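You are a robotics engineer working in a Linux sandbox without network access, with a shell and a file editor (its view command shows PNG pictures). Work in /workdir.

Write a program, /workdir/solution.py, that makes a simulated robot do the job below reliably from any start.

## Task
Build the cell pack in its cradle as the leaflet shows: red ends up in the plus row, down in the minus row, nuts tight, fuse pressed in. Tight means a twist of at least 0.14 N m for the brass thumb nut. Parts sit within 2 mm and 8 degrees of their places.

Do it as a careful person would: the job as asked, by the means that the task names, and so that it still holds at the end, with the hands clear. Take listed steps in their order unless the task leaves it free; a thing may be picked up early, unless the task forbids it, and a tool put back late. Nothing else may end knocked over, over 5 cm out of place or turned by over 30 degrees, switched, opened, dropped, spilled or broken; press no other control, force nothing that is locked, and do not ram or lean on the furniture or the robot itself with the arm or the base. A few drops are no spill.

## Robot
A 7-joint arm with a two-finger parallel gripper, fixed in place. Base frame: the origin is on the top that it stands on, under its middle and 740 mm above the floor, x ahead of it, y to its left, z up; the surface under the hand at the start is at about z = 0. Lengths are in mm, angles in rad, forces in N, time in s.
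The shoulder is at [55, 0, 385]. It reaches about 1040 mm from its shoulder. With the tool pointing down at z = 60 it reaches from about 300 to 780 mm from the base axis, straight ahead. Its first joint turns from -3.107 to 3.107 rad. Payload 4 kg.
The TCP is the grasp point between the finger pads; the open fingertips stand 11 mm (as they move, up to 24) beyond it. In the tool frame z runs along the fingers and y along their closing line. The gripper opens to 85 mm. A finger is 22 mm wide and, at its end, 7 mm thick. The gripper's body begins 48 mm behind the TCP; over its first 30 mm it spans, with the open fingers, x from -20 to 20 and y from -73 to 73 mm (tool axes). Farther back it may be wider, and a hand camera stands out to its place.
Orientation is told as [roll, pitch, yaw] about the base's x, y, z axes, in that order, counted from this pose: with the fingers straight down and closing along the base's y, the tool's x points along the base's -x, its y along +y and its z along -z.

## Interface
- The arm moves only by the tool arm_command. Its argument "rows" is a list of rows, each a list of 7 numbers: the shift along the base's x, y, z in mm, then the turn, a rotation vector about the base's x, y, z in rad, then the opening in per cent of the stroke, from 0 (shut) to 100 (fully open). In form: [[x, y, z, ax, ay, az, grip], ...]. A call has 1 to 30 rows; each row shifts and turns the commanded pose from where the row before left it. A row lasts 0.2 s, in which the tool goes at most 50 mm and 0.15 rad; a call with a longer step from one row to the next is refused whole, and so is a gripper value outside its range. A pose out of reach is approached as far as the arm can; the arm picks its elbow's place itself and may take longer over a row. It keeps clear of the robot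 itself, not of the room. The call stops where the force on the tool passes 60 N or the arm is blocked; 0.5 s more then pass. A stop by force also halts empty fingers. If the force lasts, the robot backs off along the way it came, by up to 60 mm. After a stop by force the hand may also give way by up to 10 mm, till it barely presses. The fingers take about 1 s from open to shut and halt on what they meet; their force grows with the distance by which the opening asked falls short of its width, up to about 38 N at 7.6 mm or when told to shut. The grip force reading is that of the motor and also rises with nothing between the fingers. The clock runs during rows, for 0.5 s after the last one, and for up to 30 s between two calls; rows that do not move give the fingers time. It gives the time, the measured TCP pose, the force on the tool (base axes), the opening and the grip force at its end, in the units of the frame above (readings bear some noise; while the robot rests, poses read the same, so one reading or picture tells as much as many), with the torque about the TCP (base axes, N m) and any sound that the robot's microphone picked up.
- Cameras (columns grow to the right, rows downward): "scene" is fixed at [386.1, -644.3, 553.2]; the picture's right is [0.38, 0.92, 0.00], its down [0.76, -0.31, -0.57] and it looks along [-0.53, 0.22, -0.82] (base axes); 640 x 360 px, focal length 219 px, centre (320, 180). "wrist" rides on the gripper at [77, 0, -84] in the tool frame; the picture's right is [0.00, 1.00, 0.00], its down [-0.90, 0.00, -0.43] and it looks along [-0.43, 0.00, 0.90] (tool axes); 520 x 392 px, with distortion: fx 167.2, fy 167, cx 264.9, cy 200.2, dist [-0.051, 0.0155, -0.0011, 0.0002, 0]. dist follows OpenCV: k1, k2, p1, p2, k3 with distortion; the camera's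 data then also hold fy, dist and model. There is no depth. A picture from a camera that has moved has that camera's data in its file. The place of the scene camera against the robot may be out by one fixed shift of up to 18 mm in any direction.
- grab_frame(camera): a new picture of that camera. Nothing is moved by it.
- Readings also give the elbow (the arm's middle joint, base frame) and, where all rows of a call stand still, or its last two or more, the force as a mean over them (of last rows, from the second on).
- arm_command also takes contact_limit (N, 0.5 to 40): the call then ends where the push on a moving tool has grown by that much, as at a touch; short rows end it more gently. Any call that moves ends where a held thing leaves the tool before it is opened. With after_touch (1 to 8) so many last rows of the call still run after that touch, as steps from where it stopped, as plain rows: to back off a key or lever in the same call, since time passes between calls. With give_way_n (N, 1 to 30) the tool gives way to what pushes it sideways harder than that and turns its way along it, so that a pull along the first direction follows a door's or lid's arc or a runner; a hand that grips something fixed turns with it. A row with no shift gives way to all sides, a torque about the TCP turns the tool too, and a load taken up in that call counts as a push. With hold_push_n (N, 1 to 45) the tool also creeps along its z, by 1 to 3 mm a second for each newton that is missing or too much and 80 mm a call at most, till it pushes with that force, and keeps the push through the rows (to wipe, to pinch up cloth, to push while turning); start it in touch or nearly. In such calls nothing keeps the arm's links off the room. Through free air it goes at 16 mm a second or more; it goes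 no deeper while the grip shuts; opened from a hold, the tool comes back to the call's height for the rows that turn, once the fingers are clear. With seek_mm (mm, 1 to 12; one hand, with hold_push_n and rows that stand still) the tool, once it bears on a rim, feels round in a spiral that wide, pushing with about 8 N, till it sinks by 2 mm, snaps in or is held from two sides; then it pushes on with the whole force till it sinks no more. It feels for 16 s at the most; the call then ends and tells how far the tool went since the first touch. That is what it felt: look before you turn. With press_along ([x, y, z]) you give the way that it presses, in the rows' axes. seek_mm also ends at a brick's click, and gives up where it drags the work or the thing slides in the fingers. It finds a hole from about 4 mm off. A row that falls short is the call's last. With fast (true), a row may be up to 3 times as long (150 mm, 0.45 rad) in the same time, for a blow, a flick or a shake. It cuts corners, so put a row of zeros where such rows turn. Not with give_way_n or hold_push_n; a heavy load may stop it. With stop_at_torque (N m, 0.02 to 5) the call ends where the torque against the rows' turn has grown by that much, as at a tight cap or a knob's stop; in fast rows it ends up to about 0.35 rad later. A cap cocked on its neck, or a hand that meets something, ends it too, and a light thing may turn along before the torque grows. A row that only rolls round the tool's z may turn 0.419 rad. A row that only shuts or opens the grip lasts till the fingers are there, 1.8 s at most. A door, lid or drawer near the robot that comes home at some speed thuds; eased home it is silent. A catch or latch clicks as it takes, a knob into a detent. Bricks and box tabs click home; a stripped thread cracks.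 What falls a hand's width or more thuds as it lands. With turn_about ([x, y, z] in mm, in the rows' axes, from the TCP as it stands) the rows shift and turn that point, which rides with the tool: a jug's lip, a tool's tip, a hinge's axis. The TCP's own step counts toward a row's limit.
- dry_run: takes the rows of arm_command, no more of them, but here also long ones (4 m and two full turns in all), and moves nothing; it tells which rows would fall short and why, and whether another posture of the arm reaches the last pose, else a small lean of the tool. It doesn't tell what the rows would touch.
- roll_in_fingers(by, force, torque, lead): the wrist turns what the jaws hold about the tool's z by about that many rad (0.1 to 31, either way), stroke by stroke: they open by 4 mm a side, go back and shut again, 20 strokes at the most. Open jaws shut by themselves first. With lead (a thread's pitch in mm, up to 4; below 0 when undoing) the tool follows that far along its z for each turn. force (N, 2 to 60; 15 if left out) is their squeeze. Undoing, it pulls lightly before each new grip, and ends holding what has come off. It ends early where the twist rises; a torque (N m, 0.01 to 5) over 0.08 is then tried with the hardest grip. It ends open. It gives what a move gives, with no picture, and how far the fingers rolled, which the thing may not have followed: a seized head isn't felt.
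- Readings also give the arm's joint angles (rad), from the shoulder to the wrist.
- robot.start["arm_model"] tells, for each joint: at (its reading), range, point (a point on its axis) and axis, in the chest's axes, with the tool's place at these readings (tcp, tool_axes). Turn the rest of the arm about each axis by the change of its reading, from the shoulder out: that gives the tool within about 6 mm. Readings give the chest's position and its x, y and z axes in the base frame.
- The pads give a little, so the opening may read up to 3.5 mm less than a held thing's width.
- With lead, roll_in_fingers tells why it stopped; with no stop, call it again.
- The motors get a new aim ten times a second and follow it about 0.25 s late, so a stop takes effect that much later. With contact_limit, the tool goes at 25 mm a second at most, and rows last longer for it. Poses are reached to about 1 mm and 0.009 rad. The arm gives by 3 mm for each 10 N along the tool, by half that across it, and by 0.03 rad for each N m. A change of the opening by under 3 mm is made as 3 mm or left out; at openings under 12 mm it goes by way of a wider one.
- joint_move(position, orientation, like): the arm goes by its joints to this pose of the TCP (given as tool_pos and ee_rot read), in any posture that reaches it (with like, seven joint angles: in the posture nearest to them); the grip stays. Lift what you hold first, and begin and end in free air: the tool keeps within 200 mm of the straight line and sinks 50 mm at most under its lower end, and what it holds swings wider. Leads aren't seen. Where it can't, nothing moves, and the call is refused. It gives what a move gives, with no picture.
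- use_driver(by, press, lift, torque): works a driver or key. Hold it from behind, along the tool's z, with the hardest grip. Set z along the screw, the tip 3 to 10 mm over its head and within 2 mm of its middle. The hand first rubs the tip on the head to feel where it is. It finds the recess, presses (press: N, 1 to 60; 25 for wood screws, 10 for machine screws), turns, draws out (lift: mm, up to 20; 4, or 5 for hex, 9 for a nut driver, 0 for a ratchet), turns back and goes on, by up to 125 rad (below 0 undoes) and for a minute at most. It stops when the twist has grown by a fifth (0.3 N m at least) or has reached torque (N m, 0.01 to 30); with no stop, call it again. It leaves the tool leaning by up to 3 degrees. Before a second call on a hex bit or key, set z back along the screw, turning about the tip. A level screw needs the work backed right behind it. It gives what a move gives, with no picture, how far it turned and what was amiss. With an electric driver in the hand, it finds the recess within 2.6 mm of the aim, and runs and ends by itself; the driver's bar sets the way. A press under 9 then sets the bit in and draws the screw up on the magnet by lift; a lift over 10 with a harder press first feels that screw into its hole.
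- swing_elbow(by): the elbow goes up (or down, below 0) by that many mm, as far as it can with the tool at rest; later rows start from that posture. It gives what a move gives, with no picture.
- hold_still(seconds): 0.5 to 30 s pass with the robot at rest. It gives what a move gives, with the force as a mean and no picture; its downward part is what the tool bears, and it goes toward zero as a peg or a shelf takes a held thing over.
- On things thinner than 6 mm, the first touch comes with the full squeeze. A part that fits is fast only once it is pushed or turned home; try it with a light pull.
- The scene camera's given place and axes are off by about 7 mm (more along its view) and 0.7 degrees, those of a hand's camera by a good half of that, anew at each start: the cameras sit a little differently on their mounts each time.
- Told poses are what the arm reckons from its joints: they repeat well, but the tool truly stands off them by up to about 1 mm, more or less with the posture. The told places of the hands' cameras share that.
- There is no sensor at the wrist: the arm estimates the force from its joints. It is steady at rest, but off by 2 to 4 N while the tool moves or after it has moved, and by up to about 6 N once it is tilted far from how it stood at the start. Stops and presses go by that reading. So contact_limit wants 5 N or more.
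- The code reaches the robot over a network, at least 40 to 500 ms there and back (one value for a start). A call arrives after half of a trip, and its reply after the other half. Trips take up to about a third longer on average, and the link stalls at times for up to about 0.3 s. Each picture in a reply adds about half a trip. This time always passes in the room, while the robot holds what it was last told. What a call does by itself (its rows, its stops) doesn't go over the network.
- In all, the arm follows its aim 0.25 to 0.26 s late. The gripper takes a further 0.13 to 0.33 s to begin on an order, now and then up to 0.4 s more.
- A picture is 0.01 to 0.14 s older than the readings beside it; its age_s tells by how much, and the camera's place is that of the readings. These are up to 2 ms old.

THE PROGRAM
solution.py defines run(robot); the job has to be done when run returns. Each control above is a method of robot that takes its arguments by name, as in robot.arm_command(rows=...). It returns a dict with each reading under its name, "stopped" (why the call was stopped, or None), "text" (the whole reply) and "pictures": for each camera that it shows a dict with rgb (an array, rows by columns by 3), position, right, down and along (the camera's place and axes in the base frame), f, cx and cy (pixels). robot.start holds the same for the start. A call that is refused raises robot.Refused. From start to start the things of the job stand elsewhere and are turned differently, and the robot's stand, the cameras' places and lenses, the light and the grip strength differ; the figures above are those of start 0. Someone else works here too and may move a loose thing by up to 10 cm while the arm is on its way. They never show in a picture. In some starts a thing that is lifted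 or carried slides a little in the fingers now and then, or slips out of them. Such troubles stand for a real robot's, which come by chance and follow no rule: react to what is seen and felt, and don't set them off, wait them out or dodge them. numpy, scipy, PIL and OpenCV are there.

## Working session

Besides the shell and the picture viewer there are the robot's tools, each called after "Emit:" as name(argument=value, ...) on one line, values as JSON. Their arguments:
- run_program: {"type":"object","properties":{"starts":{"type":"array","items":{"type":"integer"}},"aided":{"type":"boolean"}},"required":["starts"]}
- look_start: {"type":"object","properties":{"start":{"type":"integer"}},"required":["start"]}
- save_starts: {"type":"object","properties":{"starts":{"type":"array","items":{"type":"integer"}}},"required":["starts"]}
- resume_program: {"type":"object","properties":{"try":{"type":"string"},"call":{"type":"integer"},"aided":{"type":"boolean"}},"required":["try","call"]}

Start 0 reads:
clock: 0.0
tool_pos: [70.7, -454.6, 301.8]
ee_rot: [0.0, 0.0, 0.0]
contact_force: [0.0, 0.0, 0.0]
wrist_torque: [0.0, 0.0, 0.0]
finger_gap: 85.0
grip_force: 0.0
joint angles: [-1.503, 0.442, 0.07, 1.641, -0.035, 1.061, -1.559]
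elbow: [67.0, -180.0, 765.1]
chest position: [0.0, 0.0, 384.8]
chest axes: [[1.0, 0.0004, 0.0], [-0.0004, 1.0, 0.0], [0.0, 0.0, 1.0]]
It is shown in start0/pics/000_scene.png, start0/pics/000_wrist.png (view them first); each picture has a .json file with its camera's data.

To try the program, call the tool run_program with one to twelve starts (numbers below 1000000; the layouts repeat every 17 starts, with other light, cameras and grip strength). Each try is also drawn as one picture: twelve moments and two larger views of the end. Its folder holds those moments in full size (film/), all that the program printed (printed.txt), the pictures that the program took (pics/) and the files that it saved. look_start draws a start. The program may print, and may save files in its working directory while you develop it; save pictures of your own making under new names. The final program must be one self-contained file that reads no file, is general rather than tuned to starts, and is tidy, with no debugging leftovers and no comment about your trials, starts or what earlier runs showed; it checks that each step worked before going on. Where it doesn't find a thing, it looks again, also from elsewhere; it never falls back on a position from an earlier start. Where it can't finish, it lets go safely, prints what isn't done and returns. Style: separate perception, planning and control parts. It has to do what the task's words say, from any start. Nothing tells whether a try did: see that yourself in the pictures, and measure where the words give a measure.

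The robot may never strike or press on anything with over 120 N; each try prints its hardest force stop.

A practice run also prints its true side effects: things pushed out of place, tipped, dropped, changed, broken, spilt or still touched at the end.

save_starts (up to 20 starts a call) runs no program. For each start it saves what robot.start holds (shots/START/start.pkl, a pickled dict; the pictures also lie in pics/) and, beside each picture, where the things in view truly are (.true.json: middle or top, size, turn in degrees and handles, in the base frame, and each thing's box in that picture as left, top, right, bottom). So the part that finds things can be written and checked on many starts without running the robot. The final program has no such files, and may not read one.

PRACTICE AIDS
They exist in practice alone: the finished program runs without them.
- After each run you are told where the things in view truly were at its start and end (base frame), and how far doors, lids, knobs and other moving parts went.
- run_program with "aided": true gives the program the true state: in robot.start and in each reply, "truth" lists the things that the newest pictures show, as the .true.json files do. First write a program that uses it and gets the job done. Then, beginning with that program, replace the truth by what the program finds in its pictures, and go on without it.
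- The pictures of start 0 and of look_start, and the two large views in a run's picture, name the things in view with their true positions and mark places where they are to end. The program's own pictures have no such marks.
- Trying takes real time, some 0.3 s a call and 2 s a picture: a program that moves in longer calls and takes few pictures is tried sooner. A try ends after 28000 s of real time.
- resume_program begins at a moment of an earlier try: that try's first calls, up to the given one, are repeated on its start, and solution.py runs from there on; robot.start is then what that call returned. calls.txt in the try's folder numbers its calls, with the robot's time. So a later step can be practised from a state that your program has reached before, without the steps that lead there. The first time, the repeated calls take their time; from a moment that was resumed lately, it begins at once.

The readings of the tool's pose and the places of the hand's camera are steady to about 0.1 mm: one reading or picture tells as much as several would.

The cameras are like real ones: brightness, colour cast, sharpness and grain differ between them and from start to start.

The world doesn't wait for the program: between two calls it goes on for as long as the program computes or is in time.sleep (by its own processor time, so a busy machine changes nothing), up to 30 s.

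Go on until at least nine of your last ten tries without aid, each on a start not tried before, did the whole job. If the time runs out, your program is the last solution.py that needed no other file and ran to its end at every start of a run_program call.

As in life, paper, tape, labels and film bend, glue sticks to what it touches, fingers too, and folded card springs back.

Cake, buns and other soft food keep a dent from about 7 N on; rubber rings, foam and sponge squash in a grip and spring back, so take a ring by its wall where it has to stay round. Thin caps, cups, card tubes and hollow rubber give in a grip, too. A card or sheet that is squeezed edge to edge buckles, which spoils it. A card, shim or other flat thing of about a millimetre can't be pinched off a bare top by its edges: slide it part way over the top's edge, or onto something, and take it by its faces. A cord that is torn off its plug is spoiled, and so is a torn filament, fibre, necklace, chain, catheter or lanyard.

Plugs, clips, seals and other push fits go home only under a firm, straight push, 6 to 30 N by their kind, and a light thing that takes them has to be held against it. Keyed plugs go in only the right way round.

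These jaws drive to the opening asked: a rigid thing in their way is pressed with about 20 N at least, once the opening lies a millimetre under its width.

```bash
cd /workdir; ls -laR . | head -50; cat start0/pics/*.json; nproc; free -g; python3 -c "import cv2, numpy, scipy; print(cv2.__version__, numpy.__version__, scipy.__version__)"; python3 --version
```

```text
.:
total 16
drwxr-xr-x  4 agent agent 4096 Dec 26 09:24 .
drwxr-xr-x 22 root  root  4096 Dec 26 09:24 ..
drwxr-xr-x  2 agent agent 4096 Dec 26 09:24 pics
drwxr-xr-x  3 agent agent 4096 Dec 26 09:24 start0

./pics:
total 8
drwxr-xr-x 2 agent agent 4096 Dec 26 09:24 .
drwxr-xr-x 4 agent agent 4096 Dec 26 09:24 ..

./start0:
total 12
drwxr-xr-x 3 agent agent 4096 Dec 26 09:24 .
drwxr-xr-x 4 agent agent 4096 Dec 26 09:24 ..
drwxr-xr-x 2 agent agent 4096 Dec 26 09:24 pics

./start0/pics:
total 652
drwxr-xr-x 2 agent agent   4096 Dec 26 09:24 .
drwxr-xr-x 3 agent agent   4096 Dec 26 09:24 ..
-rw-r--r-- 1 agent agent    194 Jan  1  1970 000_scene.json
-rw-r--r-- 1 agent agent 366768 Jan  1  1970 000_scene.png
-rw-r--r-- 1 agent agent    271 Jan  1  1970 000_wrist.json
-rw-r--r-- 1 agent agent 278778 Jan  1  1970 000_wrist.png
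{"position": [386.1, -644.3, 553.2], "right": [0.381, 0.9246, 0.0], "down": [0.7569, -0.3119, -0.5744], "along": [-0.5311, 0.2188, -0.8186], "f": 219.3, "cx": 320.0, "cy": 180.0, "age_s": 0.106}{"position": [-6.9, -454.8, 386.2], "right": [-0.001, 1.0, -0.0023], "down": [0.9028, 0.0019, 0.4301], "along": [0.4301, -0.0017, -0.9028], "f": 167.2, "cx": 264.9, "cy": 200.2, "fy": 167.0, "dist": [-0.051, 0.0155, -0.0011, 0.0002, 0], "model": "radial", "age_s": 0.096}2
               total        used        free      shared  buff/cache   available
Mem:               3           0           3           0           0           3
Swap:              0           0           0
4.12.0 2.3.5 1.16.1
Python 3.13.15
```

View /workdir/start0/pics/000_scene.png

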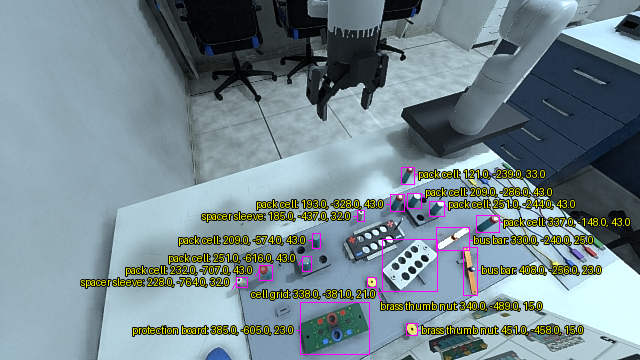

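View /workdir/start0/pics/000_wrist.png

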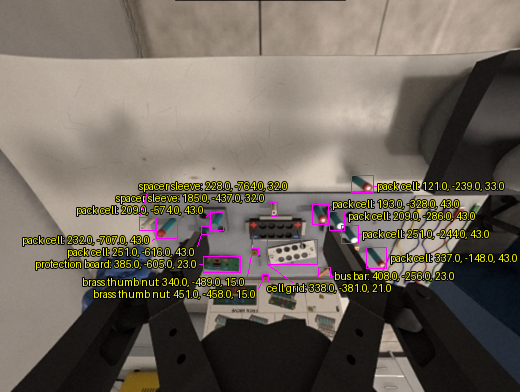

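Emit:
save_starts(starts=[0,1,2,3,4,5,6,7,8,9,10,11,12,13,14,15,16])

```text
shots/0: start.pkl, pics/000_scene.true.json, pics/000_wrist.true.json
shots/1: start.pkl, pics/000_scene.true.json, pics/000_wrist.true.json
shots/2: start.pkl, pics/000_scene.true.json, pics/000_wrist.true.json
shots/3: start.pkl, pics/000_scene.true.json, pics/000_wrist.true.json
shots/4: start.pkl, pics/000_scene.true.json, pics/000_wrist.true.json
shots/5: start.pkl, pics/000_scene.true.json, pics/000_wrist.true.json
shots/6: start.pkl, pics/000_scene.true.json, pics/000_wrist.true.json
shots/7: start.pkl, pics/000_scene.true.json, pics/000_wrist.true.json
shots/8: start.pkl, pics/000_scene.true.json, pics/000_wrist.true.json
shots/9: start.pkl, pics/000_scene.true.json, pics/000_wrist.true.json
shots/10: start.pkl, pics/000_scene.true.json, pics/000_wrist.true.json
shots/11: start.pkl, pics/000_scene.true.json, pics/000_wrist.true.json
shots/12: start.pkl, pics/000_scene.true.json, pics/000_wrist.true.json
shots/13: start.pkl, pics/000_scene.true.json, pics/000_wrist.true.json
shots/14: start.pkl, pics/000_scene.true.json, pics/000_wrist.true.json
shots/15: start.pkl, pics/000_scene.true.json, pics/000_wrist.true.json
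shots/16: start.pkl, pics/000_scene.true.json, pics/000_wrist.true.json
```

Emit:
look_start(start=1)

```text
clock: 0.0
tool_pos: [451.1, -302.2, 356.1]
ee_rot: [0.002, 0.0, 0.002]
contact_force: [0.0, 0.0, 0.0]
wrist_torque: [0.0, 0.0, 0.0]
finger_gap: 85.2
grip_force: 0.1
joint angles: [-0.445, 0.487, 0.349, 1.4, -0.168, 1.285, -2.337]
elbow: [236.9, -91.0, 756.1]
chest position: [-0.2, -0.2, 384.9]
chest axes: [[1.0, 0.0004, 0.0], [-0.0004, 1.0, 0.0], [0.0, 0.0, 1.0]]
pictures: runs/002_start1/pics/000_scene.png, runs/002_start1/pics/000_wrist.png
```

```bash
cd /workdir; ls -R shots/0 runs; cat shots/0/pics/000_scene.true.json; echo; python3 -c "
import pickle
d=pickle.load(open('shots/0/start.pkl','rb'))
for k,v in d.items():
    if k=='pictures':
        for c,p in v.items(): print(c,{a:(b if a!='rgb' else b.shape) for a,b in p.items()})
    else: print(k,v)
"
```

```text
runs:
002_start1

runs/002_start1:
pics

runs/002_start1/pics:
000_scene.json
000_scene.png
000_wrist.json
000_wrist.png

shots/0:
pics
start.pkl

shots/0/pics:
000_scene.json
000_scene.png
000_scene.true.json
000_wrist.json
000_wrist.png
000_wrist.true.json
{"time_s": 0.0, "things": [{"name": "pack cell", "centre": [121.0, -239.0, 33.0], "size": [18.0, 18.0, 65.0], "yaw": -112.0, "tilt": 0, "foot_top_z": [0.0, 65.0], "box": [401, 167, 414, 184]}, {"name": "pack cell", "centre": [251.0, -244.0, 43.0], "size": [18.0, 18.0, 65.0], "yaw": -90.0, "tilt": 180, "foot_top_z": [10.0, 75.0], "box": [429, 201, 444, 216]}, {"name": "pack cell", "centre": [209.0, -286.0, 43.0], "size": [18.0, 18.0, 65.0], "yaw": -90.0, "tilt": 180, "foot_top_z": [10.0, 75.0], "box": [407, 193, 421, 208]}, {"name": "pack cell", "centre": [337.0, -148.0, 43.0], "size": [18.0, 18.0, 65.0], "yaw": 77.0, "tilt": 0, "foot_top_z":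 [10.0, 75.0], "box": [476, 215, 499, 232]}, {"name": "pack cell", "centre": [209.0, -574.0, 43.0], "size": [18.0, 18.0, 65.0], "yaw": -90.0, "tilt": 180, "foot_top_z": [10.0, 75.0], "box": [312, 233, 320, 248]}, {"name": "pack cell", "centre": [232.0, -707.0, 43.0], "size": [18.0, 18.0, 65.0], "yaw": -151.0, "tilt": 0, "foot_top_z": [10.0, 75.0], "box": [259, 265, 272, 280]}, {"name": "pack cell", "centre": [193.0, -328.0, 43.0], "size": [18.0, 18.0, 65.0], "yaw": -166.0, "tilt": 0, "foot_top_z": [10.0, 75.0], "box": [390, 194, 404, 211]}, {"name": "pack cell", "centre": [251.0, -616.0, 43.0], "size": [18.0, 18.0, 65.0], "yaw": -90.0, "tilt": 180, "foot_top_z": [10.0, 75.0], "box": [302, 256, 311, 271]}, {"name": "spacer sleeve", "centre": [185.0, -437.0, 32.0], "size": [13.0, 13.0, 44.0], "yaw": -105.0, "tilt": 0, "foot_top_z": [10.0, 54.0], "box": [357, 210, 364, 221]}, {"name": "bus bar", "centre": [330.0, -240.0, 25.0], "size": [106.0, 12.0, 15.0], "yaw": -85.0, "tilt": 0, "foot_top_z": [17.0, 32.0], "box": [436, 227, 469, 250]}, {"name": "spacer sleeve", "centre": [228.0, -764.0, 32.0], "size": [13.0, 13.0, 44.0], "yaw": 96.0, "tilt": 0, "foot_top_z": [10.0, 54.0], "box": [236, 277, 247, 287]}, {"name": "bus bar", "centre": [408.0, -256.0, 23.0], "size": [106.0, 12.0, 15.0], "yaw": 149.0, "tilt": 6, "foot_top_z": [10.0, 35.0], "box": [463, 247, 477, 295]}, {"name": "cell grid", "centre": [338.0, -381.0, 21.0], "size": [134.0, 56.0, 12.0], "yaw": -76.0, "tilt": 10, "foot_top_z": [10.0, 32.0], "box": [382, 239, 437, 291]}, {"name": "protection board", "centre": [385.0, -605.0, 23.0], "size": [134.0, 54.0, 11.0], "yaw": -95.0, "tilt": 0, "foot_top_z": [17.0, 28.0], "box": [300, 302, 369, 354]}, {"name": "brass thumb nut", "centre": [340.0, -489.0, 15.0], "size": [20.0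, 20.0, 10.0], "yaw": 63.0, "tilt": 0, "foot_top_z": [10.0, 20.0], "box": [367, 277, 376, 287]}, {"name": "brass thumb nut", "centre": [451.0, -458.0, 15.0], "size": [20.0, 20.0, 10.0], "yaw": 97.0, "tilt": 0, "foot_top_z": [10.0, 20.0], "box": [406, 323, 417, 335]}]}
stopped None
text clock: 0.0
tool_pos: [70.7, -454.6, 301.8]
ee_rot: [0.0, 0.0, 0.0]
contact_force: [0.0, 0.0, 0.0]
wrist_torque: [0.0, 0.0, 0.0]
finger_gap: 85.0
grip_force: 0.0
joint angles: [-1.503, 0.442, 0.07, 1.641, -0.035, 1.061, -1.559]
elbow: [67.0, -180.0, 765.1]
chest position: [0.0, 0.0, 384.8]
chest axes: [[1.0, 0.0004, 0.0], [-0.0004, 1.0, 0.0], [0.0, 0.0, 1.0]]
clock 0.0
tool_pos [70.7, -454.6, 301.8]
ee_rot [0.0, 0.0, 0.0]
contact_force [0.0, 0.0, 0.0]
wrist_torque [0.0, 0.0, 0.0]
finger_gap 85.0
grip_force 0.0
joint angles [-1.503, 0.442, 0.07, 1.641, -0.035, 1.061, -1.559]
elbow [67.0, -180.0, 765.1]
chest position [0.0, 0.0, 384.8]
chest axes [[1.0, 0.0004, 0.0], [-0.0004, 1.0, 0.0], [0.0, 0.0, 1.0]]
scene {'position': array([ 386.1, -644.3,  553.2]), 'right': array([0.381 , 0.9246, 0.    ]), 'down': array([ 0.7569, -0.3119, -0.5744]), 'along': array([-0.5311,  0.2188, -0.8186]), 'f': 219.3, 'cx': 320.0, 'cy': 180.0, 'age_s': 0.106, 'rgb': (360, 640, 3)}
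wrist {'position': array([  -6.9, -454.8,  386.2]), 'right': array([-0.001 ,  1.    , -0.0023]), 'down': array([0.9028, 0.0019, 0.4301]), 'along': array([ 0.4301, -0.0017, -0.9028]), 'f': 167.2, 'cx': 264.9, 'cy': 200.2, 'fy': 167.0, 'dist': array([-0.051 ,  0.0155, -0.0011,  0.0002,  0.    ]), 'model': 'radial', 'age_s': 0.096, 'rgb': (392, 520, 3)}
arm_model {'at': [-1.50273, 0.44192, 0.06999, 1.64043, -0.03438, 1.06064, -1.5584], 'range': [[-3.05433, 3.05433], [-2.19911, 2.19911], [-3.05433, 3.05433], [0.03491, 2.53073], [-3.05433, 3.05433], [-2.04204, 2.04204], [-3.05433, 3.05433]], 'point': [[60.0, 0.0, -128.3], [54.6, -0.4, 0.0], [54.4, -90.6, 190.2], [66.9, -180.3, 380.2], [71.1, -362.1, 278.2], [70.1, -454.6, 226.5], [70.3, -454.6, 59.0]], 'axis': [[0.0, 0.0, 1.0], [0.9977, 0.068, 0.0], [-0.0291, 0.4266, -0.904], [0.9995, 0.0047, -0.0299], [0.0105, 0.8726, 0.4884], [0.9999, -0.0121, 0.0], [0.0, 0.0, 1.0]], 'slides': [False, False, False, False, False, False, False], 'tcp': [70.3, -454.6, -83.0], 'tool_axes': [[-1.0, -0.0003, 0.0], [-0.0003, 1.0, 0.0], [0.0, 0.0, -1.0]]}
```

View /workdir/runs/002_start1/pics/000_scene.png

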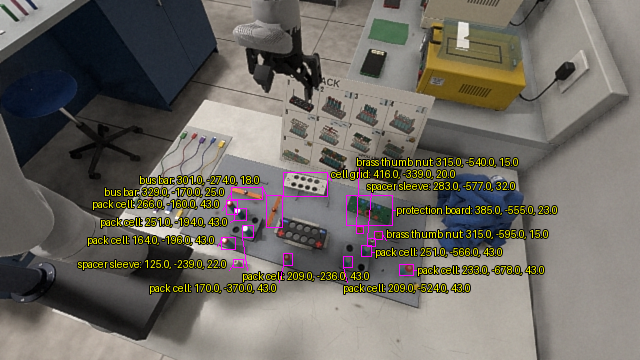

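```bash
cd /workdir; mkdir -p v; cat > crop.py <<'E'
import sys,cv2
def crop(p,x0,y0,x1,y1,s,out):
    im=cv2.imread(p)[y0:y1,x0:x1]
    cv2.imwrite(out,cv2.resize(im,None,fx=s,fy=s,interpolation=cv2.INTER_CUBIC))
if __name__=='__main__':
    a=sys.argv
    crop(a[1],*map(int,a[2:6]),float(a[6]),a[7])
E
python3 crop.py shots/0/pics/000_scene.png 210 150 530 360 4 v/a.png; python3 crop.py shots/1/pics/000_scene.png 190 60 450 320 4 v/b.png
python3 - <<'E'
import json,pickle
for s in range(17):
    d=pickle.load(open(f'shots/{s}/start.pkl','rb'))
    print(s,d['tool_pos'],d['ee_rot'],d['pictures']['scene']['position'],d['pictures']['scene']['f'],d['pictures']['wrist']['f'],d['pictures']['wrist']['rgb'].shape, d['chest position'])
    T={}
    for c in ('scene','wrist'):
        for t in json.load(open(f'shots/{s}/pics/000_{c}.true.json'))['things']:
            T[(t['name'],tuple(t['centre']))]=t
    for k in sorted(T):
        t=T[k]
        if s<4: print('   ',t['name'],t['centre'],t['size'],t['yaw'],t['tilt'],t['foot_top_z'],{a:b for a,b in t.items() if a not in('name','centre','size','yaw','tilt','foot_top_z','box')})
    print('   n',len(T),set(k[0] for k in T))
E
```

```text
0 [70.7, -454.6, 301.8] [0.0, 0.0, 0.0] [ 386.1 -644.3  553.2] 219.3 167.2 (392, 520, 3) [0.0, 0.0, 384.8]
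    brass thumb nut [340.0, -489.0, 15.0] [20.0, 20.0, 10.0] 63.0 0 [10.0, 20.0] {}
    brass thumb nut [451.0, -458.0, 15.0] [20.0, 20.0, 10.0] 97.0 0 [10.0, 20.0] {}
    bus bar [330.0, -240.0, 25.0] [106.0, 12.0, 15.0] -85.0 0 [17.0, 32.0] {}
    bus bar [408.0, -256.0, 23.0] [106.0, 12.0, 15.0] 149.0 6 [10.0, 35.0] {}
    cell grid [338.0, -381.0, 21.0] [134.0, 56.0, 12.0] -76.0 10 [10.0, 32.0] {}
    pack cell [121.0, -239.0, 33.0] [18.0, 18.0, 65.0] -112.0 0 [0.0, 65.0] {}
    pack cell [193.0, -328.0, 43.0] [18.0, 18.0, 65.0] -166.0 0 [10.0, 75.0] {}
    pack cell [209.0, -574.0, 43.0] [18.0, 18.0, 65.0] -90.0 180 [10.0, 75.0] {}
    pack cell [209.0, -286.0, 43.0] [18.0, 18.0, 65.0] -90.0 180 [10.0, 75.0] {}
    pack cell [232.0, -707.0, 43.0] [18.0, 18.0, 65.0] -151.0 0 [10.0, 75.0] {}
    pack cell [251.0, -616.0, 43.0] [18.0, 18.0, 65.0] -90.0 180 [10.0, 75.0] {}
    pack cell [251.0, -244.0, 43.0] [18.0, 18.0, 65.0] -90.0 180 [10.0, 75.0] {}
    pack cell [337.0, -148.0, 43.0] [18.0, 18.0, 65.0] 77.0 0 [10.0, 75.0] {}
    protection board [385.0, -605.0, 23.0] [134.0, 54.0, 11.0] -95.0 0 [17.0, 28.0] {}
    spacer sleeve [185.0, -437.0, 32.0] [13.0, 13.0, 44.0] -105.0 0 [10.0, 54.0] {}
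    spacer sleeve [228.0, -764.0, 32.0] [13.0, 13.0, 44.0] 96.0 0 [10.0, 54.0] {}
   n 16 {'bus bar', 'spacer sleeve', 'cell grid', 'protection board', 'pack cell', 'brass thumb nut'}
1 [451.1, -302.2, 356.1] [0.002, 0.0, 0.002] [  62.4 -496.3  711.8] 249.4 167.2 (392, 520, 3) [-0.2, -0.2, 384.9]
    brass thumb nut [315.0, -595.0, 15.0] [20.0, 20.0, 10.0] -90.0 0 [10.0, 20.0] {}
    brass thumb nut [315.0, -540.0, 15.0] [20.0, 20.0, 10.0] -90.0 0 [10.0, 20.0] {}
    bus bar [301.0, -274.0, 18.0] [106.0, 12.0, 15.0] 180.0 0 [10.0, 25.0] {}
    bus bar [329.0, -170.0, 25.0] [106.0, 12.0, 15.0] -91.0 0 [17.0, 32.0] {}
    cell grid [416.0, -339.0, 20.0] [134.0, 56.0, 12.0] -88.0 7 [10.0, 29.0] {}
    pack cell [164.0, -196.0, 43.0] [18.0, 18.0, 65.0] -132.0 0 [10.0, 75.0] {}
    pack cell [170.0, -370.0, 43.0] [18.0, 18.0, 65.0] -87.0 0 [10.0, 75.0] {}
    pack cell [209.0, -524.0, 43.0] [18.0, 18.0, 65.0] -90.0 180 [10.0, 75.0] {}
    pack cell [209.0, -236.0, 43.0] [18.0, 18.0, 65.0] -90.0 180 [10.0, 75.0] {}
    pack cell [233.0, -678.0, 43.0] [18.0, 18.0, 65.0] -53.0 0 [10.0, 75.0] {}
    pack cell [251.0, -566.0, 43.0] [18.0, 18.0, 65.0] -90.0 180 [10.0, 75.0] {}
    pack cell [251.0, -194.0, 43.0] [18.0, 18.0, 65.0] -90.0 180 [10.0, 75.0] {}
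    pack cell [266.0, -160.0, 43.0] [18.0, 18.0, 65.0] 59.0 0 [10.0, 75.0] {}
    protection board [385.0, -555.0, 23.0] [134.0, 54.0, 11.0] -95.0 0 [17.0, 28.0] {}
    spacer sleeve [125.0, -239.0, 22.0] [13.0, 13.0, 44.0] 124.0 0 [0.0, 44.0] {}
    spacer sleeve [283.0, -577.0, 32.0] [13.0, 13.0, 44.0] 64.0 0 [10.0, 54.0] {}
   n 16 {'bus bar', 'spacer sleeve', 'cell grid', 'protection board', 'pack cell', 'brass thumb nut'}
2 [467.6, 276.9, 335.2] [0.0, 0.0, 0.0] [396.9 500.3 708.5] 220.8 167.2 (392, 520, 3) [-0.1, 0.1, 384.9]
    brass thumb nut [540.0, 329.0, 15.0] [20.0, 20.0, 10.0] -85.0 0 [10.0, 20.0] {}
    brass thumb nut [645.0, 315.0, 15.0] [20.0, 20.0, 10.0] 0.0 0 [10.0, 20.0] {}
    bus bar [240.0, 330.0, 25.0] [106.0, 12.0, 15.0] 5.0 0 [17.0, 32.0] {}
    bus bar [268.0, 434.0, 18.0] [106.0, 12.0, 15.0] -27.0 0 [10.0, 25.0] {}
    cell grid [425.0, 375.0, 23.0] [134.0, 56.0, 12.0] 3.0 0 [17.0, 29.0] {}
    pack cell [239.0, 290.0, 43.0] [18.0, 18.0, 65.0] 77.0 0 [10.0, 75.0] {}
    pack cell [244.0, 251.0, 43.0] [18.0, 18.0, 65.0] 0.0 180 [10.0, 75.0] {}
    pack cell [286.0, 209.0, 43.0] [18.0, 18.0, 65.0] 0.0 180 [10.0, 75.0] {}
    pack cell [320.0, 132.0, 33.0] [18.0, 18.0, 65.0] 178.0 0 [0.0, 65.0] {}
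    pack cell [419.0, 183.0, 43.0] [18.0, 18.0, 65.0] -33.0 0 [10.0, 75.0] {}
    pack cell [574.0, 209.0, 43.0] [18.0, 18.0, 65.0] 0.0 180 [10.0, 75.0] {}
    pack cell [616.0, 251.0, 43.0] [18.0, 18.0, 65.0] 0.0 180 [10.0, 75.0] {}
    pack cell [650.0, 280.0, 43.0] [18.0, 18.0, 65.0] -71.0 0 [10.0, 75.0] {}
    protection board [605.0, 385.0, 23.0] [134.0, 54.0, 11.0] -5.0 0 [17.0, 28.0] {}
    spacer sleeve [321.0, 225.0, 32.0] [13.0, 13.0, 44.0] 14.0 0 [10.0, 54.0] {}
    spacer sleeve [650.0, 193.0, 32.0] [13.0, 13.0, 44.0] 151.0 0 [10.0, 54.0] {}
   n 16 {'bus bar', 'spacer sleeve', 'cell grid', 'protection board', 'pack cell', 'brass thumb nut'}
3 [474.1, 301.9, 326.5] [0.0, 0.0, 0.0] [ 59.4 637.1 713.8] 267.1 167.2 (392, 520, 3) [0.1, -0.0, 384.7]
    brass thumb nut [354.0, 440.0, 15.0] [20.0, 20.0, 10.0] 118.0 0 [10.0, 20.0] {}
    brass thumb nut [483.0, 309.0, 15.0] [20.0, 20.0, 10.0] -131.0 0 [10.0, 20.0] {}
    bus bar [155.0, 300.0, 18.0] [106.0, 12.0, 15.0] 25.0 0 [10.0, 25.0] {}
    bus bar [170.0, 444.0, 18.0] [106.0, 12.0, 15.0] -167.0 0 [10.0, 25.0] {}
    cell grid [324.0, 388.0, 23.0] [134.0, 56.0, 12.0] -20.0 0 [17.0, 29.0] {}
    pack cell [60.0, 286.0, 43.0] [18.0, 18.0, 65.0] 69.0 0 [10.0, 75.0] {}
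    pack cell [144.0, 251.0, 43.0] [18.0, 18.0, 65.0] 0.0 180 [10.0, 75.0] {}
    pack cell [186.0, 209.0, 43.0] [18.0, 18.0, 65.0] 0.0 180 [10.0, 75.0] {}
    pack cell [235.0, 161.0, 43.0] [18.0, 18.0, 65.0] -120.0 0 [10.0, 75.0] {}
    pack cell [304.0, 197.0, 43.0] [18.0, 18.0, 65.0] 74.0 0 [10.0, 75.0] {}
    pack cell [474.0, 209.0, 43.0] [18.0, 18.0, 65.0] 0.0 180 [10.0, 75.0] {}
    pack cell [516.0, 251.0, 43.0] [18.0, 18.0, 65.0] 0.0 180 [10.0, 75.0] {}
    pack cell [750.0, 209.0, 9.0] [18.0, 18.0, 65.0] 94.0 90 [-3.0, 22.0] {}
    protection board [505.0, 385.0, 23.0] [134.0, 54.0, 11.0] -5.0 0 [17.0, 28.0] {}
    spacer sleeve [85.0, 220.0, 32.0] [13.0, 13.0, 44.0] 0.0 0 [10.0, 54.0] {}
    spacer sleeve [618.0, 187.0, 32.0] [13.0, 13.0, 44.0] -67.0 0 [10.0, 54.0] {}
   n 16 {'bus bar', 'spacer sleeve', 'cell grid', 'protection board', 'pack cell', 'brass thumb nut'}
4 [228.9, 418.9, 324.5] [0.0, 0.0, -0.002] [ 393.7 -476.4  725.4] 216.4 167.2 (392, 520, 3) [-0.1, -0.0, 384.8]
   n 16 {'bus bar', 'spacer sleeve', 'cell grid', 'protection board', 'pack cell', 'brass thumb nut'}
5 [328.9, 439.1, 326.1] [0.0, 0.0, -0.002] [ 407.6 -479.2  720.6] 278.1 167.2 (392, 520, 3) [0.1, 0.2, 384.9]
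   n 16 {'bus bar', 'spacer sleeve', 'cell grid', 'protection board', 'pack cell', 'brass thumb nut'}
6 [274.0, 469.3, 254.4] [0.0, 0.0, 0.0] [ 412.8 -479.9  563.7] 234.1 167.2 (392, 520, 3) [-0.0, -0.2, 385.1]
   n 16 {'cell pack leaflet', 'cell pack work board', 'bus bar', 'spacer sleeve', 'cell grid', 'protection board', 'pack cell'}
7 [172.5, 486.8, 278.8] [0.004, 0.0, -0.002] [ 231.5 -629.3  723.5] 272.9 167.2 (392, 520, 3) [-0.2, -0.0, 384.6]
   n 16 {'bus bar', 'spacer sleeve', 'cell grid', 'protection board', 'pack cell', 'brass thumb nut'}
8 [529.9, -120.1, 341.6] [0.0, 0.0, 0.0] [ 216.2 -627.9  560.9] 248.4 167.2 (392, 520, 3) [0.1, -0.2, 384.8]
   n 16 {'bus bar', 'spacer sleeve', 'cell grid', 'protection board', 'pack cell', 'brass thumb nut'}
9 [539.5, 67.3, 323.0] [0.002, -0.001, 0.0] [ 53.9 484.1 714.1] 282.2 167.2 (392, 520, 3) [0.0, -0.2, 384.8]
   n 16 {'bus bar', 'spacer sleeve', 'cell grid', 'protection board', 'pack cell', 'brass thumb nut'}
10 [432.9, 328.7, 351.7] [0.0, 0.0, 0.0] [ 66.  645.6 714.3] 241.9 167.2 (392, 520, 3) [-0.1, 0.2, 384.8]
   n 16 {'bus bar', 'spacer sleeve', 'cell grid', 'protection board', 'pack cell', 'brass thumb nut'}
11 [414.0, 352.3, 325.1] [0.0, 0.0, 0.0] [394.1 641.4 710.5] 285.2 167.2 (392, 520, 3) [-0.1, 0.1, 384.8]
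   n 16 {'bus bar', 'spacer sleeve', 'cell grid', 'protection board', 'pack cell', 'brass thumb nut'}
12 [173.5, 515.2, 265.6] [0.0, 0.0, 0.0] [395.7 637.3 552. ] 253.1 167.2 (392, 520, 3) [0.1, -0.1, 384.9]
   n 16 {'bus bar', 'spacer sleeve', 'cell grid', 'protection board', 'pack cell', 'brass thumb nut'}
13 [415.8, 197.1, 343.5] [-0.002, 0.0, -0.002] [227.4 633.5 715.7] 260.4 167.2 (392, 520, 3) [-0.1, 0.1, 384.9]
   n 16 {'bus bar', 'spacer sleeve', 'cell grid', 'protection board', 'pack cell', 'brass thumb nut'}
14 [477.4, -260.1, 359.9] [0.0, 0.0, 0.0] [409.  488.1 713. ] 239.9 167.2 (392, 520, 3) [-0.1, 0.2, 384.8]
   n 16 {'bus bar', 'spacer sleeve', 'cell grid', 'protection board', 'pack cell', 'brass thumb nut'}
15 [336.6, 338.1, 338.8] [0.0, 0.0, 0.0] [404.5 637.2 712.1] 234.7 167.2 (392, 520, 3) [0.1, -0.0, 384.8]
   n 16 {'bus bar', 'spacer sleeve', 'cell grid', 'protection board', 'pack cell', 'brass thumb nut'}
16 [532.6, 139.4, 251.0] [0.0, 0.0, -0.002] [ 401.7 -624.6  568.5] 264.9 167.2 (392, 520, 3) [0.2, 0.1, 384.8]
   n 16 {'bus bar', 'spacer sleeve', 'cell grid', 'protection board', 'pack cell', 'brass thumb nut'}
```

View /workdir/v/a.png

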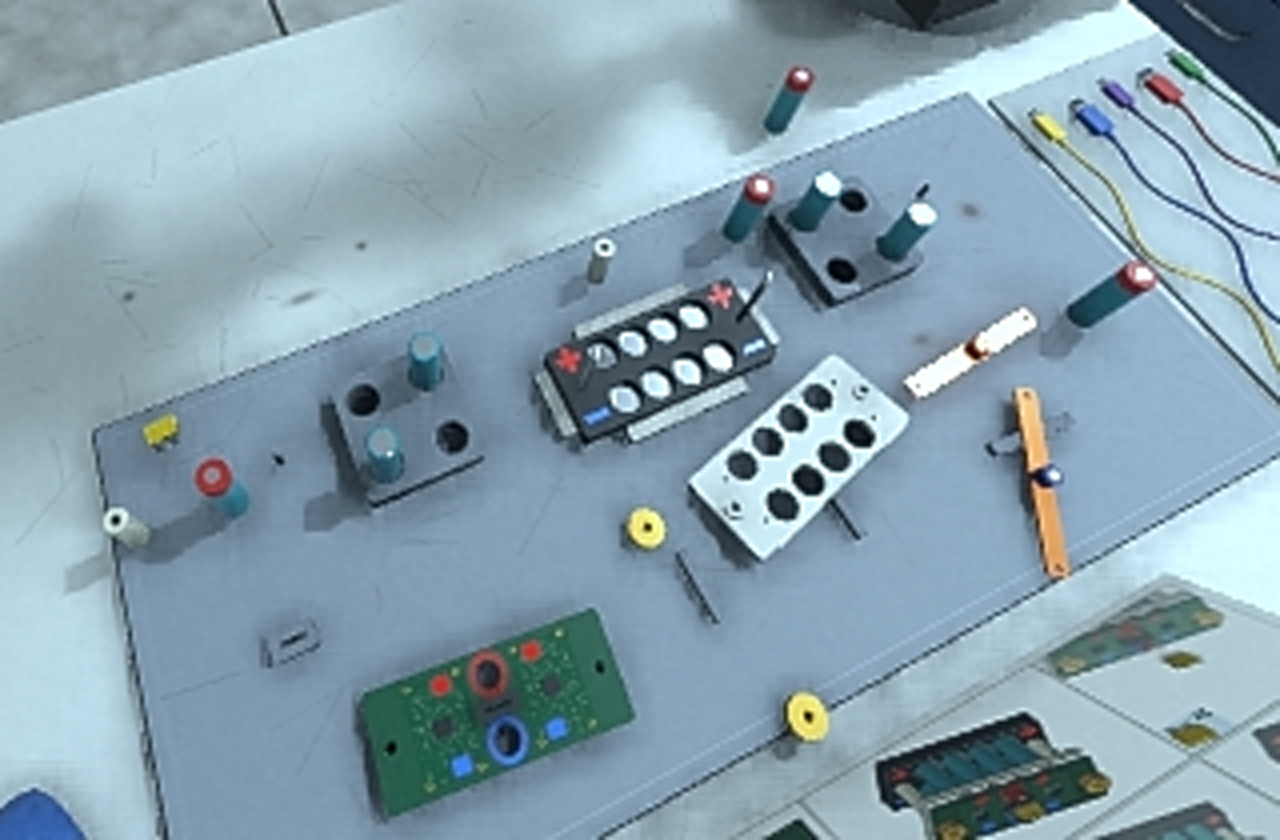

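View /workdir/v/b.png

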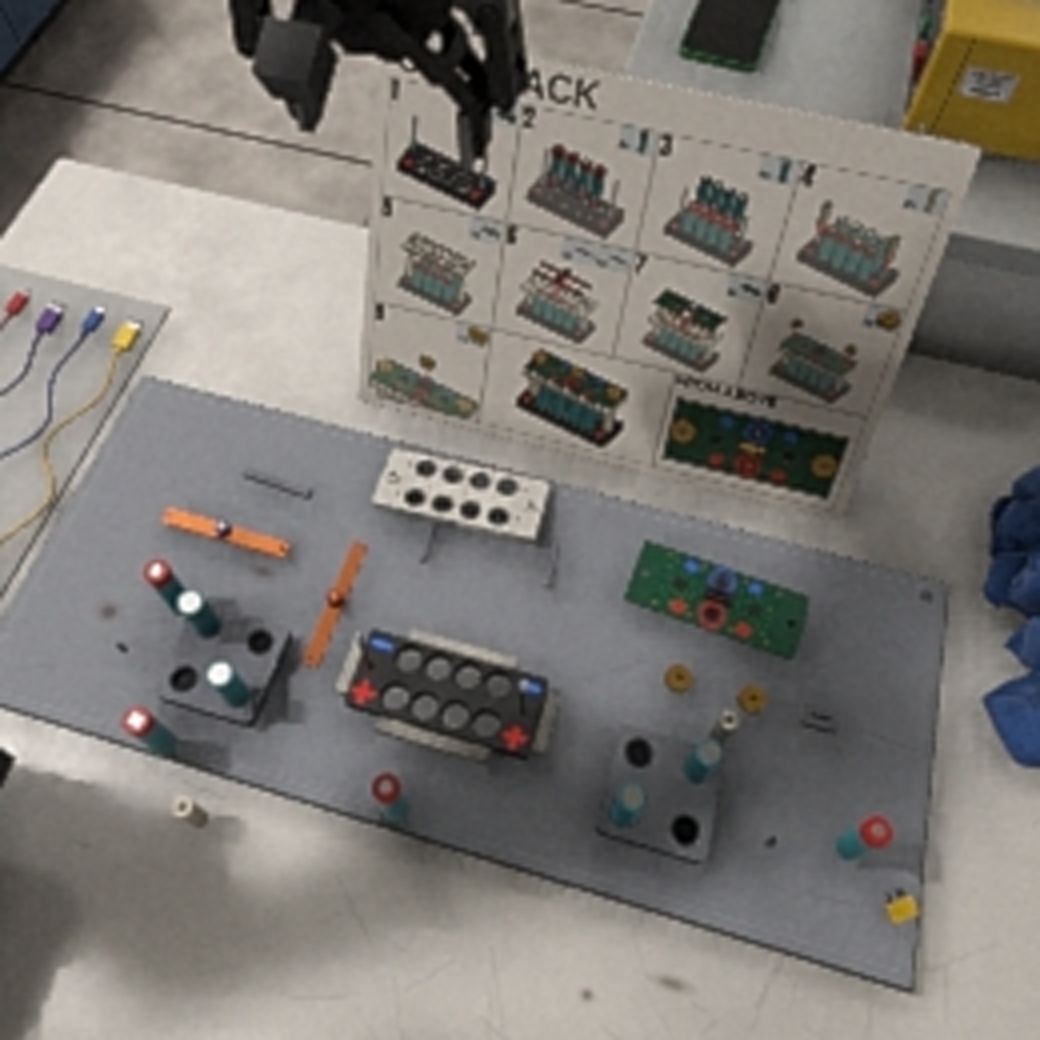

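```bash
cd /workdir; python3 - <<'E'
import json,pickle,numpy as np,cv2
for s in range(17):
    T={}
    for c in ('scene','wrist'):
        for t in json.load(open(f'shots/{s}/pics/000_{c}.true.json'))['things']:
            T[(t['name'],tuple(t['centre']))]=t
    out=[]
    for k in sorted(T):
        t=T[k]
        n=t['name']
        if n=='pack cell' and t['tilt']==180 and t['centre'][2]==43: 
            out.append('m(%d,%d)'%tuple(t['centre'][:2]));continue
        n={'pack cell':'C','bus bar':'bar','spacer sleeve':'slv','cell grid':'grid','protection board':'pcb','brass thumb nut':'nut'}.get(n,n)
        out.append('%s(%d,%d,%d%s%s)'%(n,*t['centre'],(' y%d'%t['yaw'] if n not in('C','slv','nut') or t['tilt'] else ''),(' t%d'%t['tilt'] if t['tilt'] else '')))
        if 'cell pack' in n: out.append(str(t))
    print(s,' '.join(out))
ims=[cv2.imread(f'shots/{s}/pics/000_wrist.png') for s in range(17)]
ims=[cv2.resize(i,None,fx=.75,fy=.75,interpolation=cv2.INTER_AREA) for i in ims]
ims+= [ims[0]*0]*3
cv2.imwrite('v/a.png',np.vstack([np.hstack(ims[i*5:i*5+5]) for i in range(4)]))
E
```

```text
0 nut(340,-489,15) nut(451,-458,15) bar(330,-240,25 y-85) bar(408,-256,23 y149 t6) grid(338,-381,21 y-76 t10) C(121,-239,33) C(193,-328,43) m(209,-574) m(209,-286) C(232,-707,43) m(251,-616) m(251,-244) C(337,-148,43) pcb(385,-605,23 y-95) slv(185,-437,32) slv(228,-764,32)
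1 nut(315,-595,15) nut(315,-540,15) bar(301,-274,18 y180) bar(329,-170,25 y-91) grid(416,-339,20 y-88 t7) C(164,-196,43) C(170,-370,43) m(209,-524) m(209,-236) C(233,-678,43) m(251,-566) m(251,-194) C(266,-160,43) pcb(385,-555,23 y-95) slv(125,-239,22) slv(283,-577,32)
2 nut(540,329,15) nut(645,315,15) bar(240,330,25 y5) bar(268,434,18 y-27) grid(425,375,23 y3) C(239,290,43) m(244,251) m(286,209) C(320,132,33) C(419,183,43) m(574,209) m(616,251) C(650,280,43) pcb(605,385,23 y-5) slv(321,225,32) slv(650,193,32)
3 nut(354,440,15) nut(483,309,15) bar(155,300,18 y25) bar(170,444,18 y-167) grid(324,388,23 y-20) C(60,286,43) m(144,251) m(186,209) C(235,161,43) C(304,197,43) m(474,209) m(516,251) C(750,209,9 y94 t90) pcb(505,385,23 y-5) slv(85,220,32) slv(618,187,32)
4 nut(454,441,15) nut(595,315,15) bar(179,339,23 y21 t16) bar(204,426,18 y-170) grid(375,375,23 y3) C(114,268,43) m(194,251) m(236,209) C(278,199,43) C(450,194,43) m(524,209) m(566,251) C(699,231,43) pcb(555,385,23 y-5) slv(340,132,22) slv(655,229,32)
5 nut(401,316,15) nut(521,327,15) bar(160,450,18 y-175) bar(166,339,25 y67) grid(400,391,21 y-54 t5) C(82,313,43) m(194,251) m(236,209) C(269,121,33) C(499,122,33) m(524,209) m(566,251) C(664,286,43) pcb(555,385,23 y-5) slv(347,137,22) slv(489,278,32)
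6 bar(162,414,18 y-124) bar(190,330,25 y5) grid(406,380,21 y114 t6) cell pack leaflet(380,572,133 y0) {'name': 'cell pack leaflet', 'centre': [380.0, 572.0, 133.0], 'size': [420.0, 193.0, 265.0], 'yaw': 0.0, 'tilt': 0, 'foot_top_z': [0.0, 265.0], 'box': [270, 54, 553, 397]} cell pack work board(380,305,13 y0) {'name': 'cell pack work board', 'centre': [380.0, 305.0, 13.0], 'size': [700.0, 300.0, 26.0], 'yaw': 0.0, 'tilt': 0, 'foot_top_z': [0.0, 26.0], 'box': [51, -8, 262, 304]} C(144,277,43) m(194,251) m(236,209) C(288,160,43) m(524,209) m(566,251) C(585,116,33) C(711,235,43) pcb(555,385,23 y-5) slv(414,122,22) slv(713,179,32)
7 nut(310,404,15) nut(499,451,15) bar(196,344,23 y-152 t12) bar(217,442,18 y-6) grid(414,382,22 y-116 t6) C(104,335,43) m(194,251) m(236,209) C(289,184,43) m(524,209) C(541,288,43) C(565,123,33) m(566,251) pcb(555,385,23 y-5) slv(250,174,32) slv(671,190,32)
8 nut(454,310,15) nut(526,306,15) bar(225,305,16 y12 t91) bar(271,395,22 y-175 t20) grid(425,375,23 y3) m(244,251) m(286,209) C(326,262,43) C(427,145,33) m(574,209) C(615,123,33) m(616,251) C(704,137,33) pcb(605,385,23 y-5) slv(230,168,32) slv(769,198,32)
9 nut(335,321,15) nut(520,321,15) bar(190,385,25 y-4) bar(236,320,18 y20) grid(396,408,20 y172 t7) m(194,251) m(236,209) C(236,251,43) C(299,192,43) C(481,166,43) m(524,209) m(566,251) C(719,220,43) pcb(555,385,23 y-5) slv(135,220,32) slv(635,281,32)
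10 nut(540,315,15) nut(595,315,15) bar(185,301,18 y-173) bar(242,412,18 y-60) grid(380,405,22 y30 t7) m(194,251) m(236,209) C(236,251,43) C(319,109,33) C(380,167,43) m(524,209) m(566,251) C(711,313,43) pcb(555,385,23 y-5) slv(452,177,32) slv(608,273,32)
11 nut(428,436,15) nut(512,444,15) bar(190,330,25 y5) bar(244,388,18 y149) grid(375,375,23 y3) C(147,274,43) m(194,251) m(236,209) C(273,140,33) C(381,200,43) m(524,209) m(566,251) C(728,286,43) pcb(555,385,23 y-5) slv(209,134,22) slv(708,181,32)
12 nut(528,301,15) nut(576,321,15) bar(221,355,18 y-177) bar(240,427,18 y37) grid(375,430,16 y178) m(194,251) m(236,209) C(236,251,43) C(342,130,33) C(415,138,33) m(524,209) m(566,251) C(688,172,43) pcb(555,385,23 y-5) slv(256,156,32) slv(599,125,22)
13 nut(578,445,15) nut(647,299,15) bar(240,330,25 y5) bar(246,425,18 y-168) grid(429,394,20 y130 t4) C(132,313,43) m(244,251) m(286,209) C(420,156,43) C(518,199,43) m(574,209) m(616,251) C(774,208,43) pcb(605,385,23 y-5) slv(368,201,32) slv(726,196,32)
14 nut(501,4,15) nut(581,-124,15) bar(338,132,18 y46) bar(342,237,22 y-72 t9) grid(447,105,22 y167 t5) C(184,209,43) m(244,52) m(244,111) C(294,-51,43) C(392,-198,33) m(448,-152) m(507,-152) C(548,-276,43) pcb(594,-49,23 y-50) slv(250,9,32) slv(617,-218,32)
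15 nut(508,309,15) nut(595,315,15) bar(190,385,25 y-4) bar(211,313,16 y-170 t91) grid(349,394,20 y-46 t7) C(90,325,43) m(194,251) m(236,209) C(324,104,9 y-173 t90) C(434,157,43) m(524,209) m(566,251) C(677,169,43) pcb(555,385,23 y-5) slv(191,136,22) slv(647,211,32)
16 nut(515,310,15) nut(635,449,15) bar(227,409,18 y161) bar(238,356,18 y170) grid(388,372,21 y103 t11) C(145,286,43) m(244,251) m(286,209) C(321,170,43) m(574,209) C(598,159,43) m(616,251) C(670,182,43) pcb(605,385,23 y-5) slv(277,133,11 y147 t103) slv(535,268,32)
```

View /workdir/v/a.png

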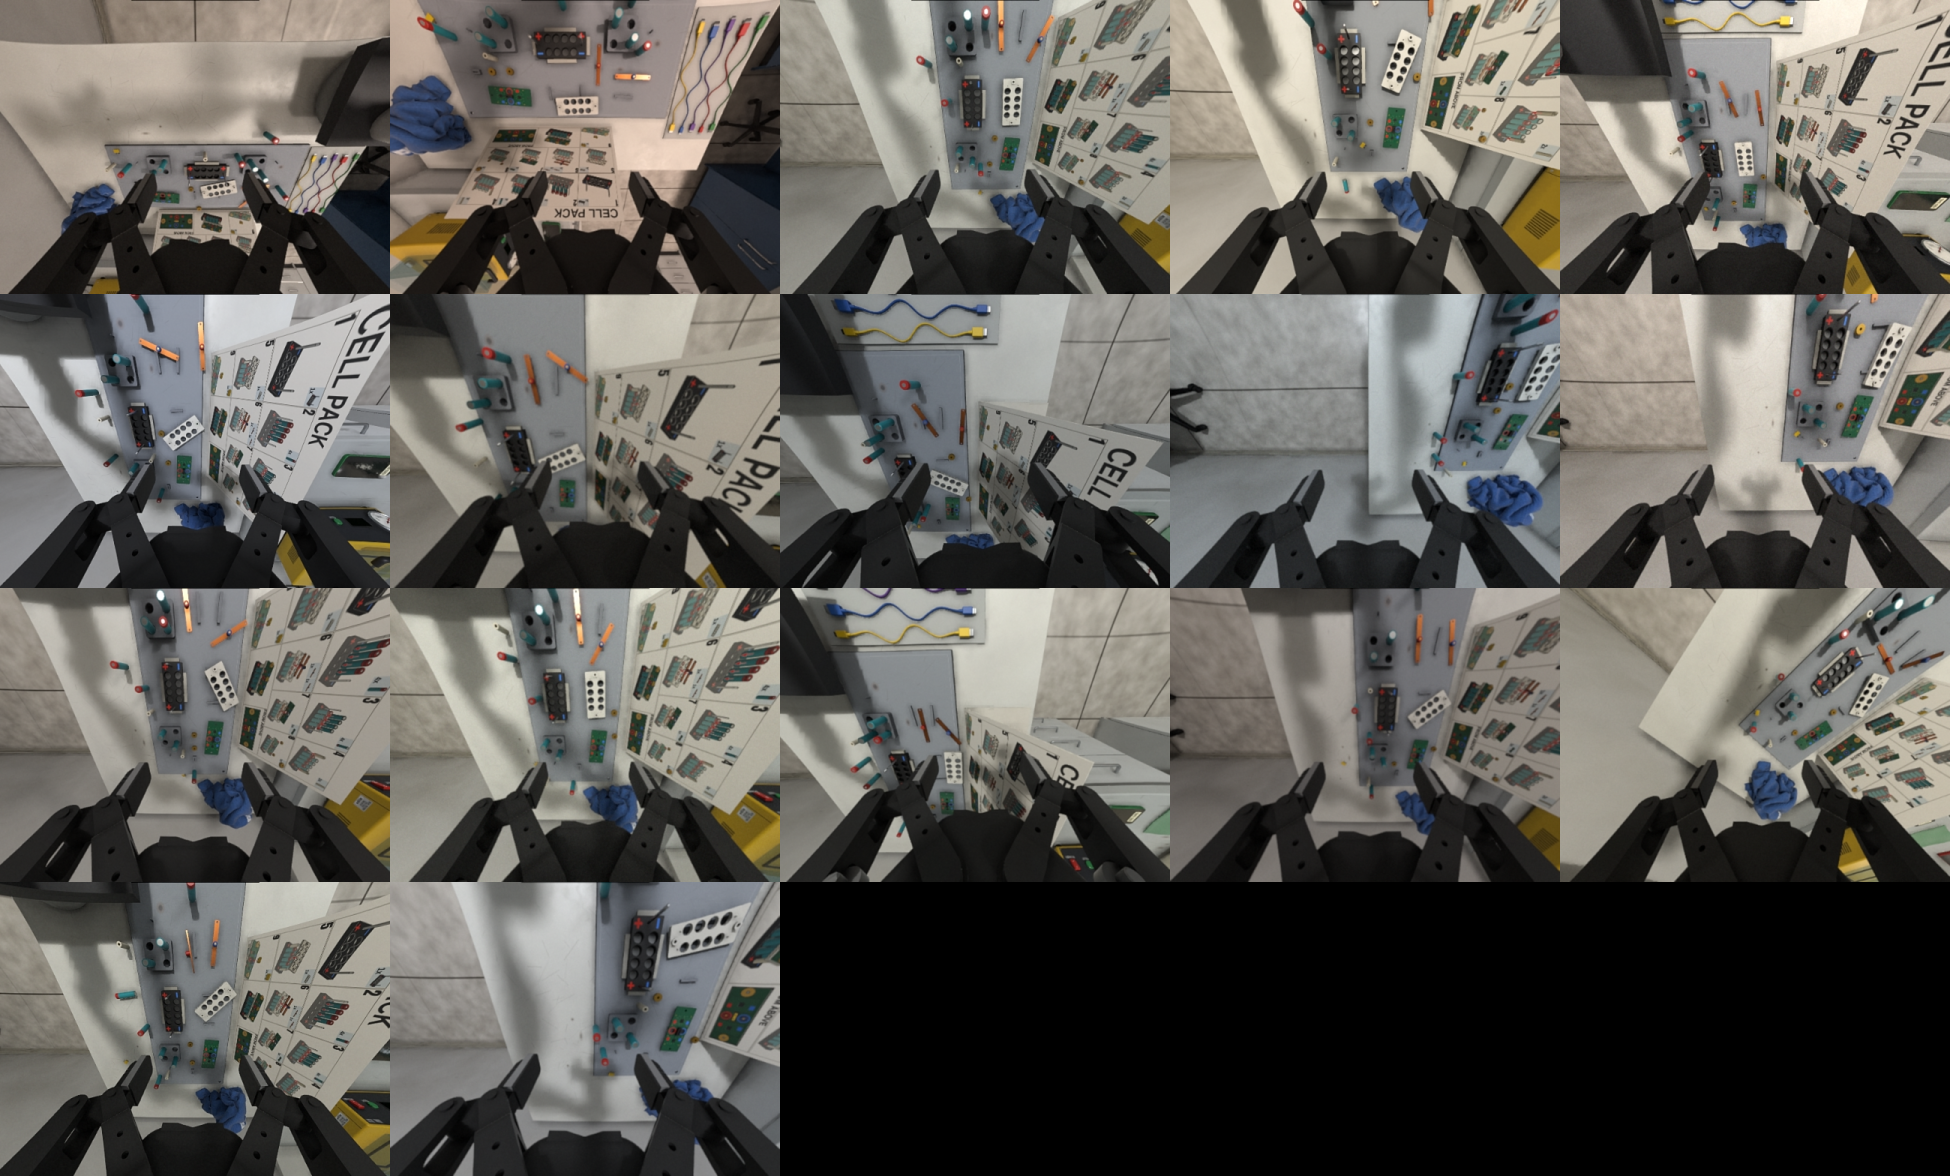

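```bash
cd /workdir; cat > lib0.py <<'E'
import numpy as np, math, time
from scipy.spatial.transform import Rotation as Rot
R0=np.diag([-1.,1,-1])
def rpy(r): return Rot.from_euler('xyz',r).as_matrix()@R0
class Arm:
    def __init__(s,robot):
        s.r=robot; s.last=robot.start; s.grip=s.last['finger_gap']/85*100; s.grip=min(100,s.grip)
    @property
    def p(s): return np.array(s.last['tool_pos'],float)
    @property
    def R(s): return rpy(s.last['ee_rot'])
    def go(s,p=None,R=None,grip=None,step=45,ast=0.14,hold=0,**kw):
        p=s.p if p is None else np.array(p,float); R=s.R if R is None else R
        if grip is not None: s.grip=grip
        d=p-s.p; w=Rot.from_matrix(R@s.R.T).as_rotvec()
        n=max(1,math.ceil(np.linalg.norm(d)/step),math.ceil(np.linalg.norm(w)/ast))
        rows=[[*(d/n),*(w/n),s.grip]]*n+[[0,0,0,0,0,0,s.grip]]*hold
        rows=[[float(x) for x in r] for r in rows]
        for i in range(0,len(rows),30):
            s.last=s.r.arm_command(rows=rows[i:i+30],**kw)
            if s.last['stopped']: break
        print('go',np.round(p,1),'->',s.last['tool_pos'],s.last['ee_rot'],s.last['stopped'],'F',s.last['contact_force'],'gap',s.last['finger_gap'],s.last['grip_force'],'t',s.last['clock'])
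        return s.last
    def look(s,cam='wrist'):
        s.last=s.r.grab_frame(camera=cam); return s.last['pictures'][cam]
    def cam_to(s,c,yaw,tilt):
        # camera at c; optical axis `tilt` from vertical toward heading yaw
        R=Rot.from_euler('z',yaw).as_matrix()@Rot.from_euler('y',-(tilt-0.4445)).as_matrix()@R0
        return s.go(np.array(c)-R@np.array([77,0,-84.]),R,hold=2)
E
cat lib0.py > solution.py; cat >> solution.py <<'E'
def run(robot):
    a=Arm(robot)
    print(dir(robot))
    r=a.go([430,250,330],rpy([0,0,np.pi/2])); print(r['text']); print(r.keys(), r['pictures'].keys())
    for c in ([430,360,300],[300,420,290],[430,420,290],[560,420,290],[300,380,220],[430,380,220],[560,380,220]):
        a.cam_to(c,np.pi/2,0.9 if c[2]>250 else 1.0); a.look()
    print(a.last['text'])
    a.go([430,250,260],rpy([0,0,np.pi/2]))
    for c in ([430,200,220],[425,330,200],[605,330,200],[250,330,200],[700,200,200]):
        a.cam_to(c,np.pi/2,0.4445); a.look()
E
```

```text
(no output)
```

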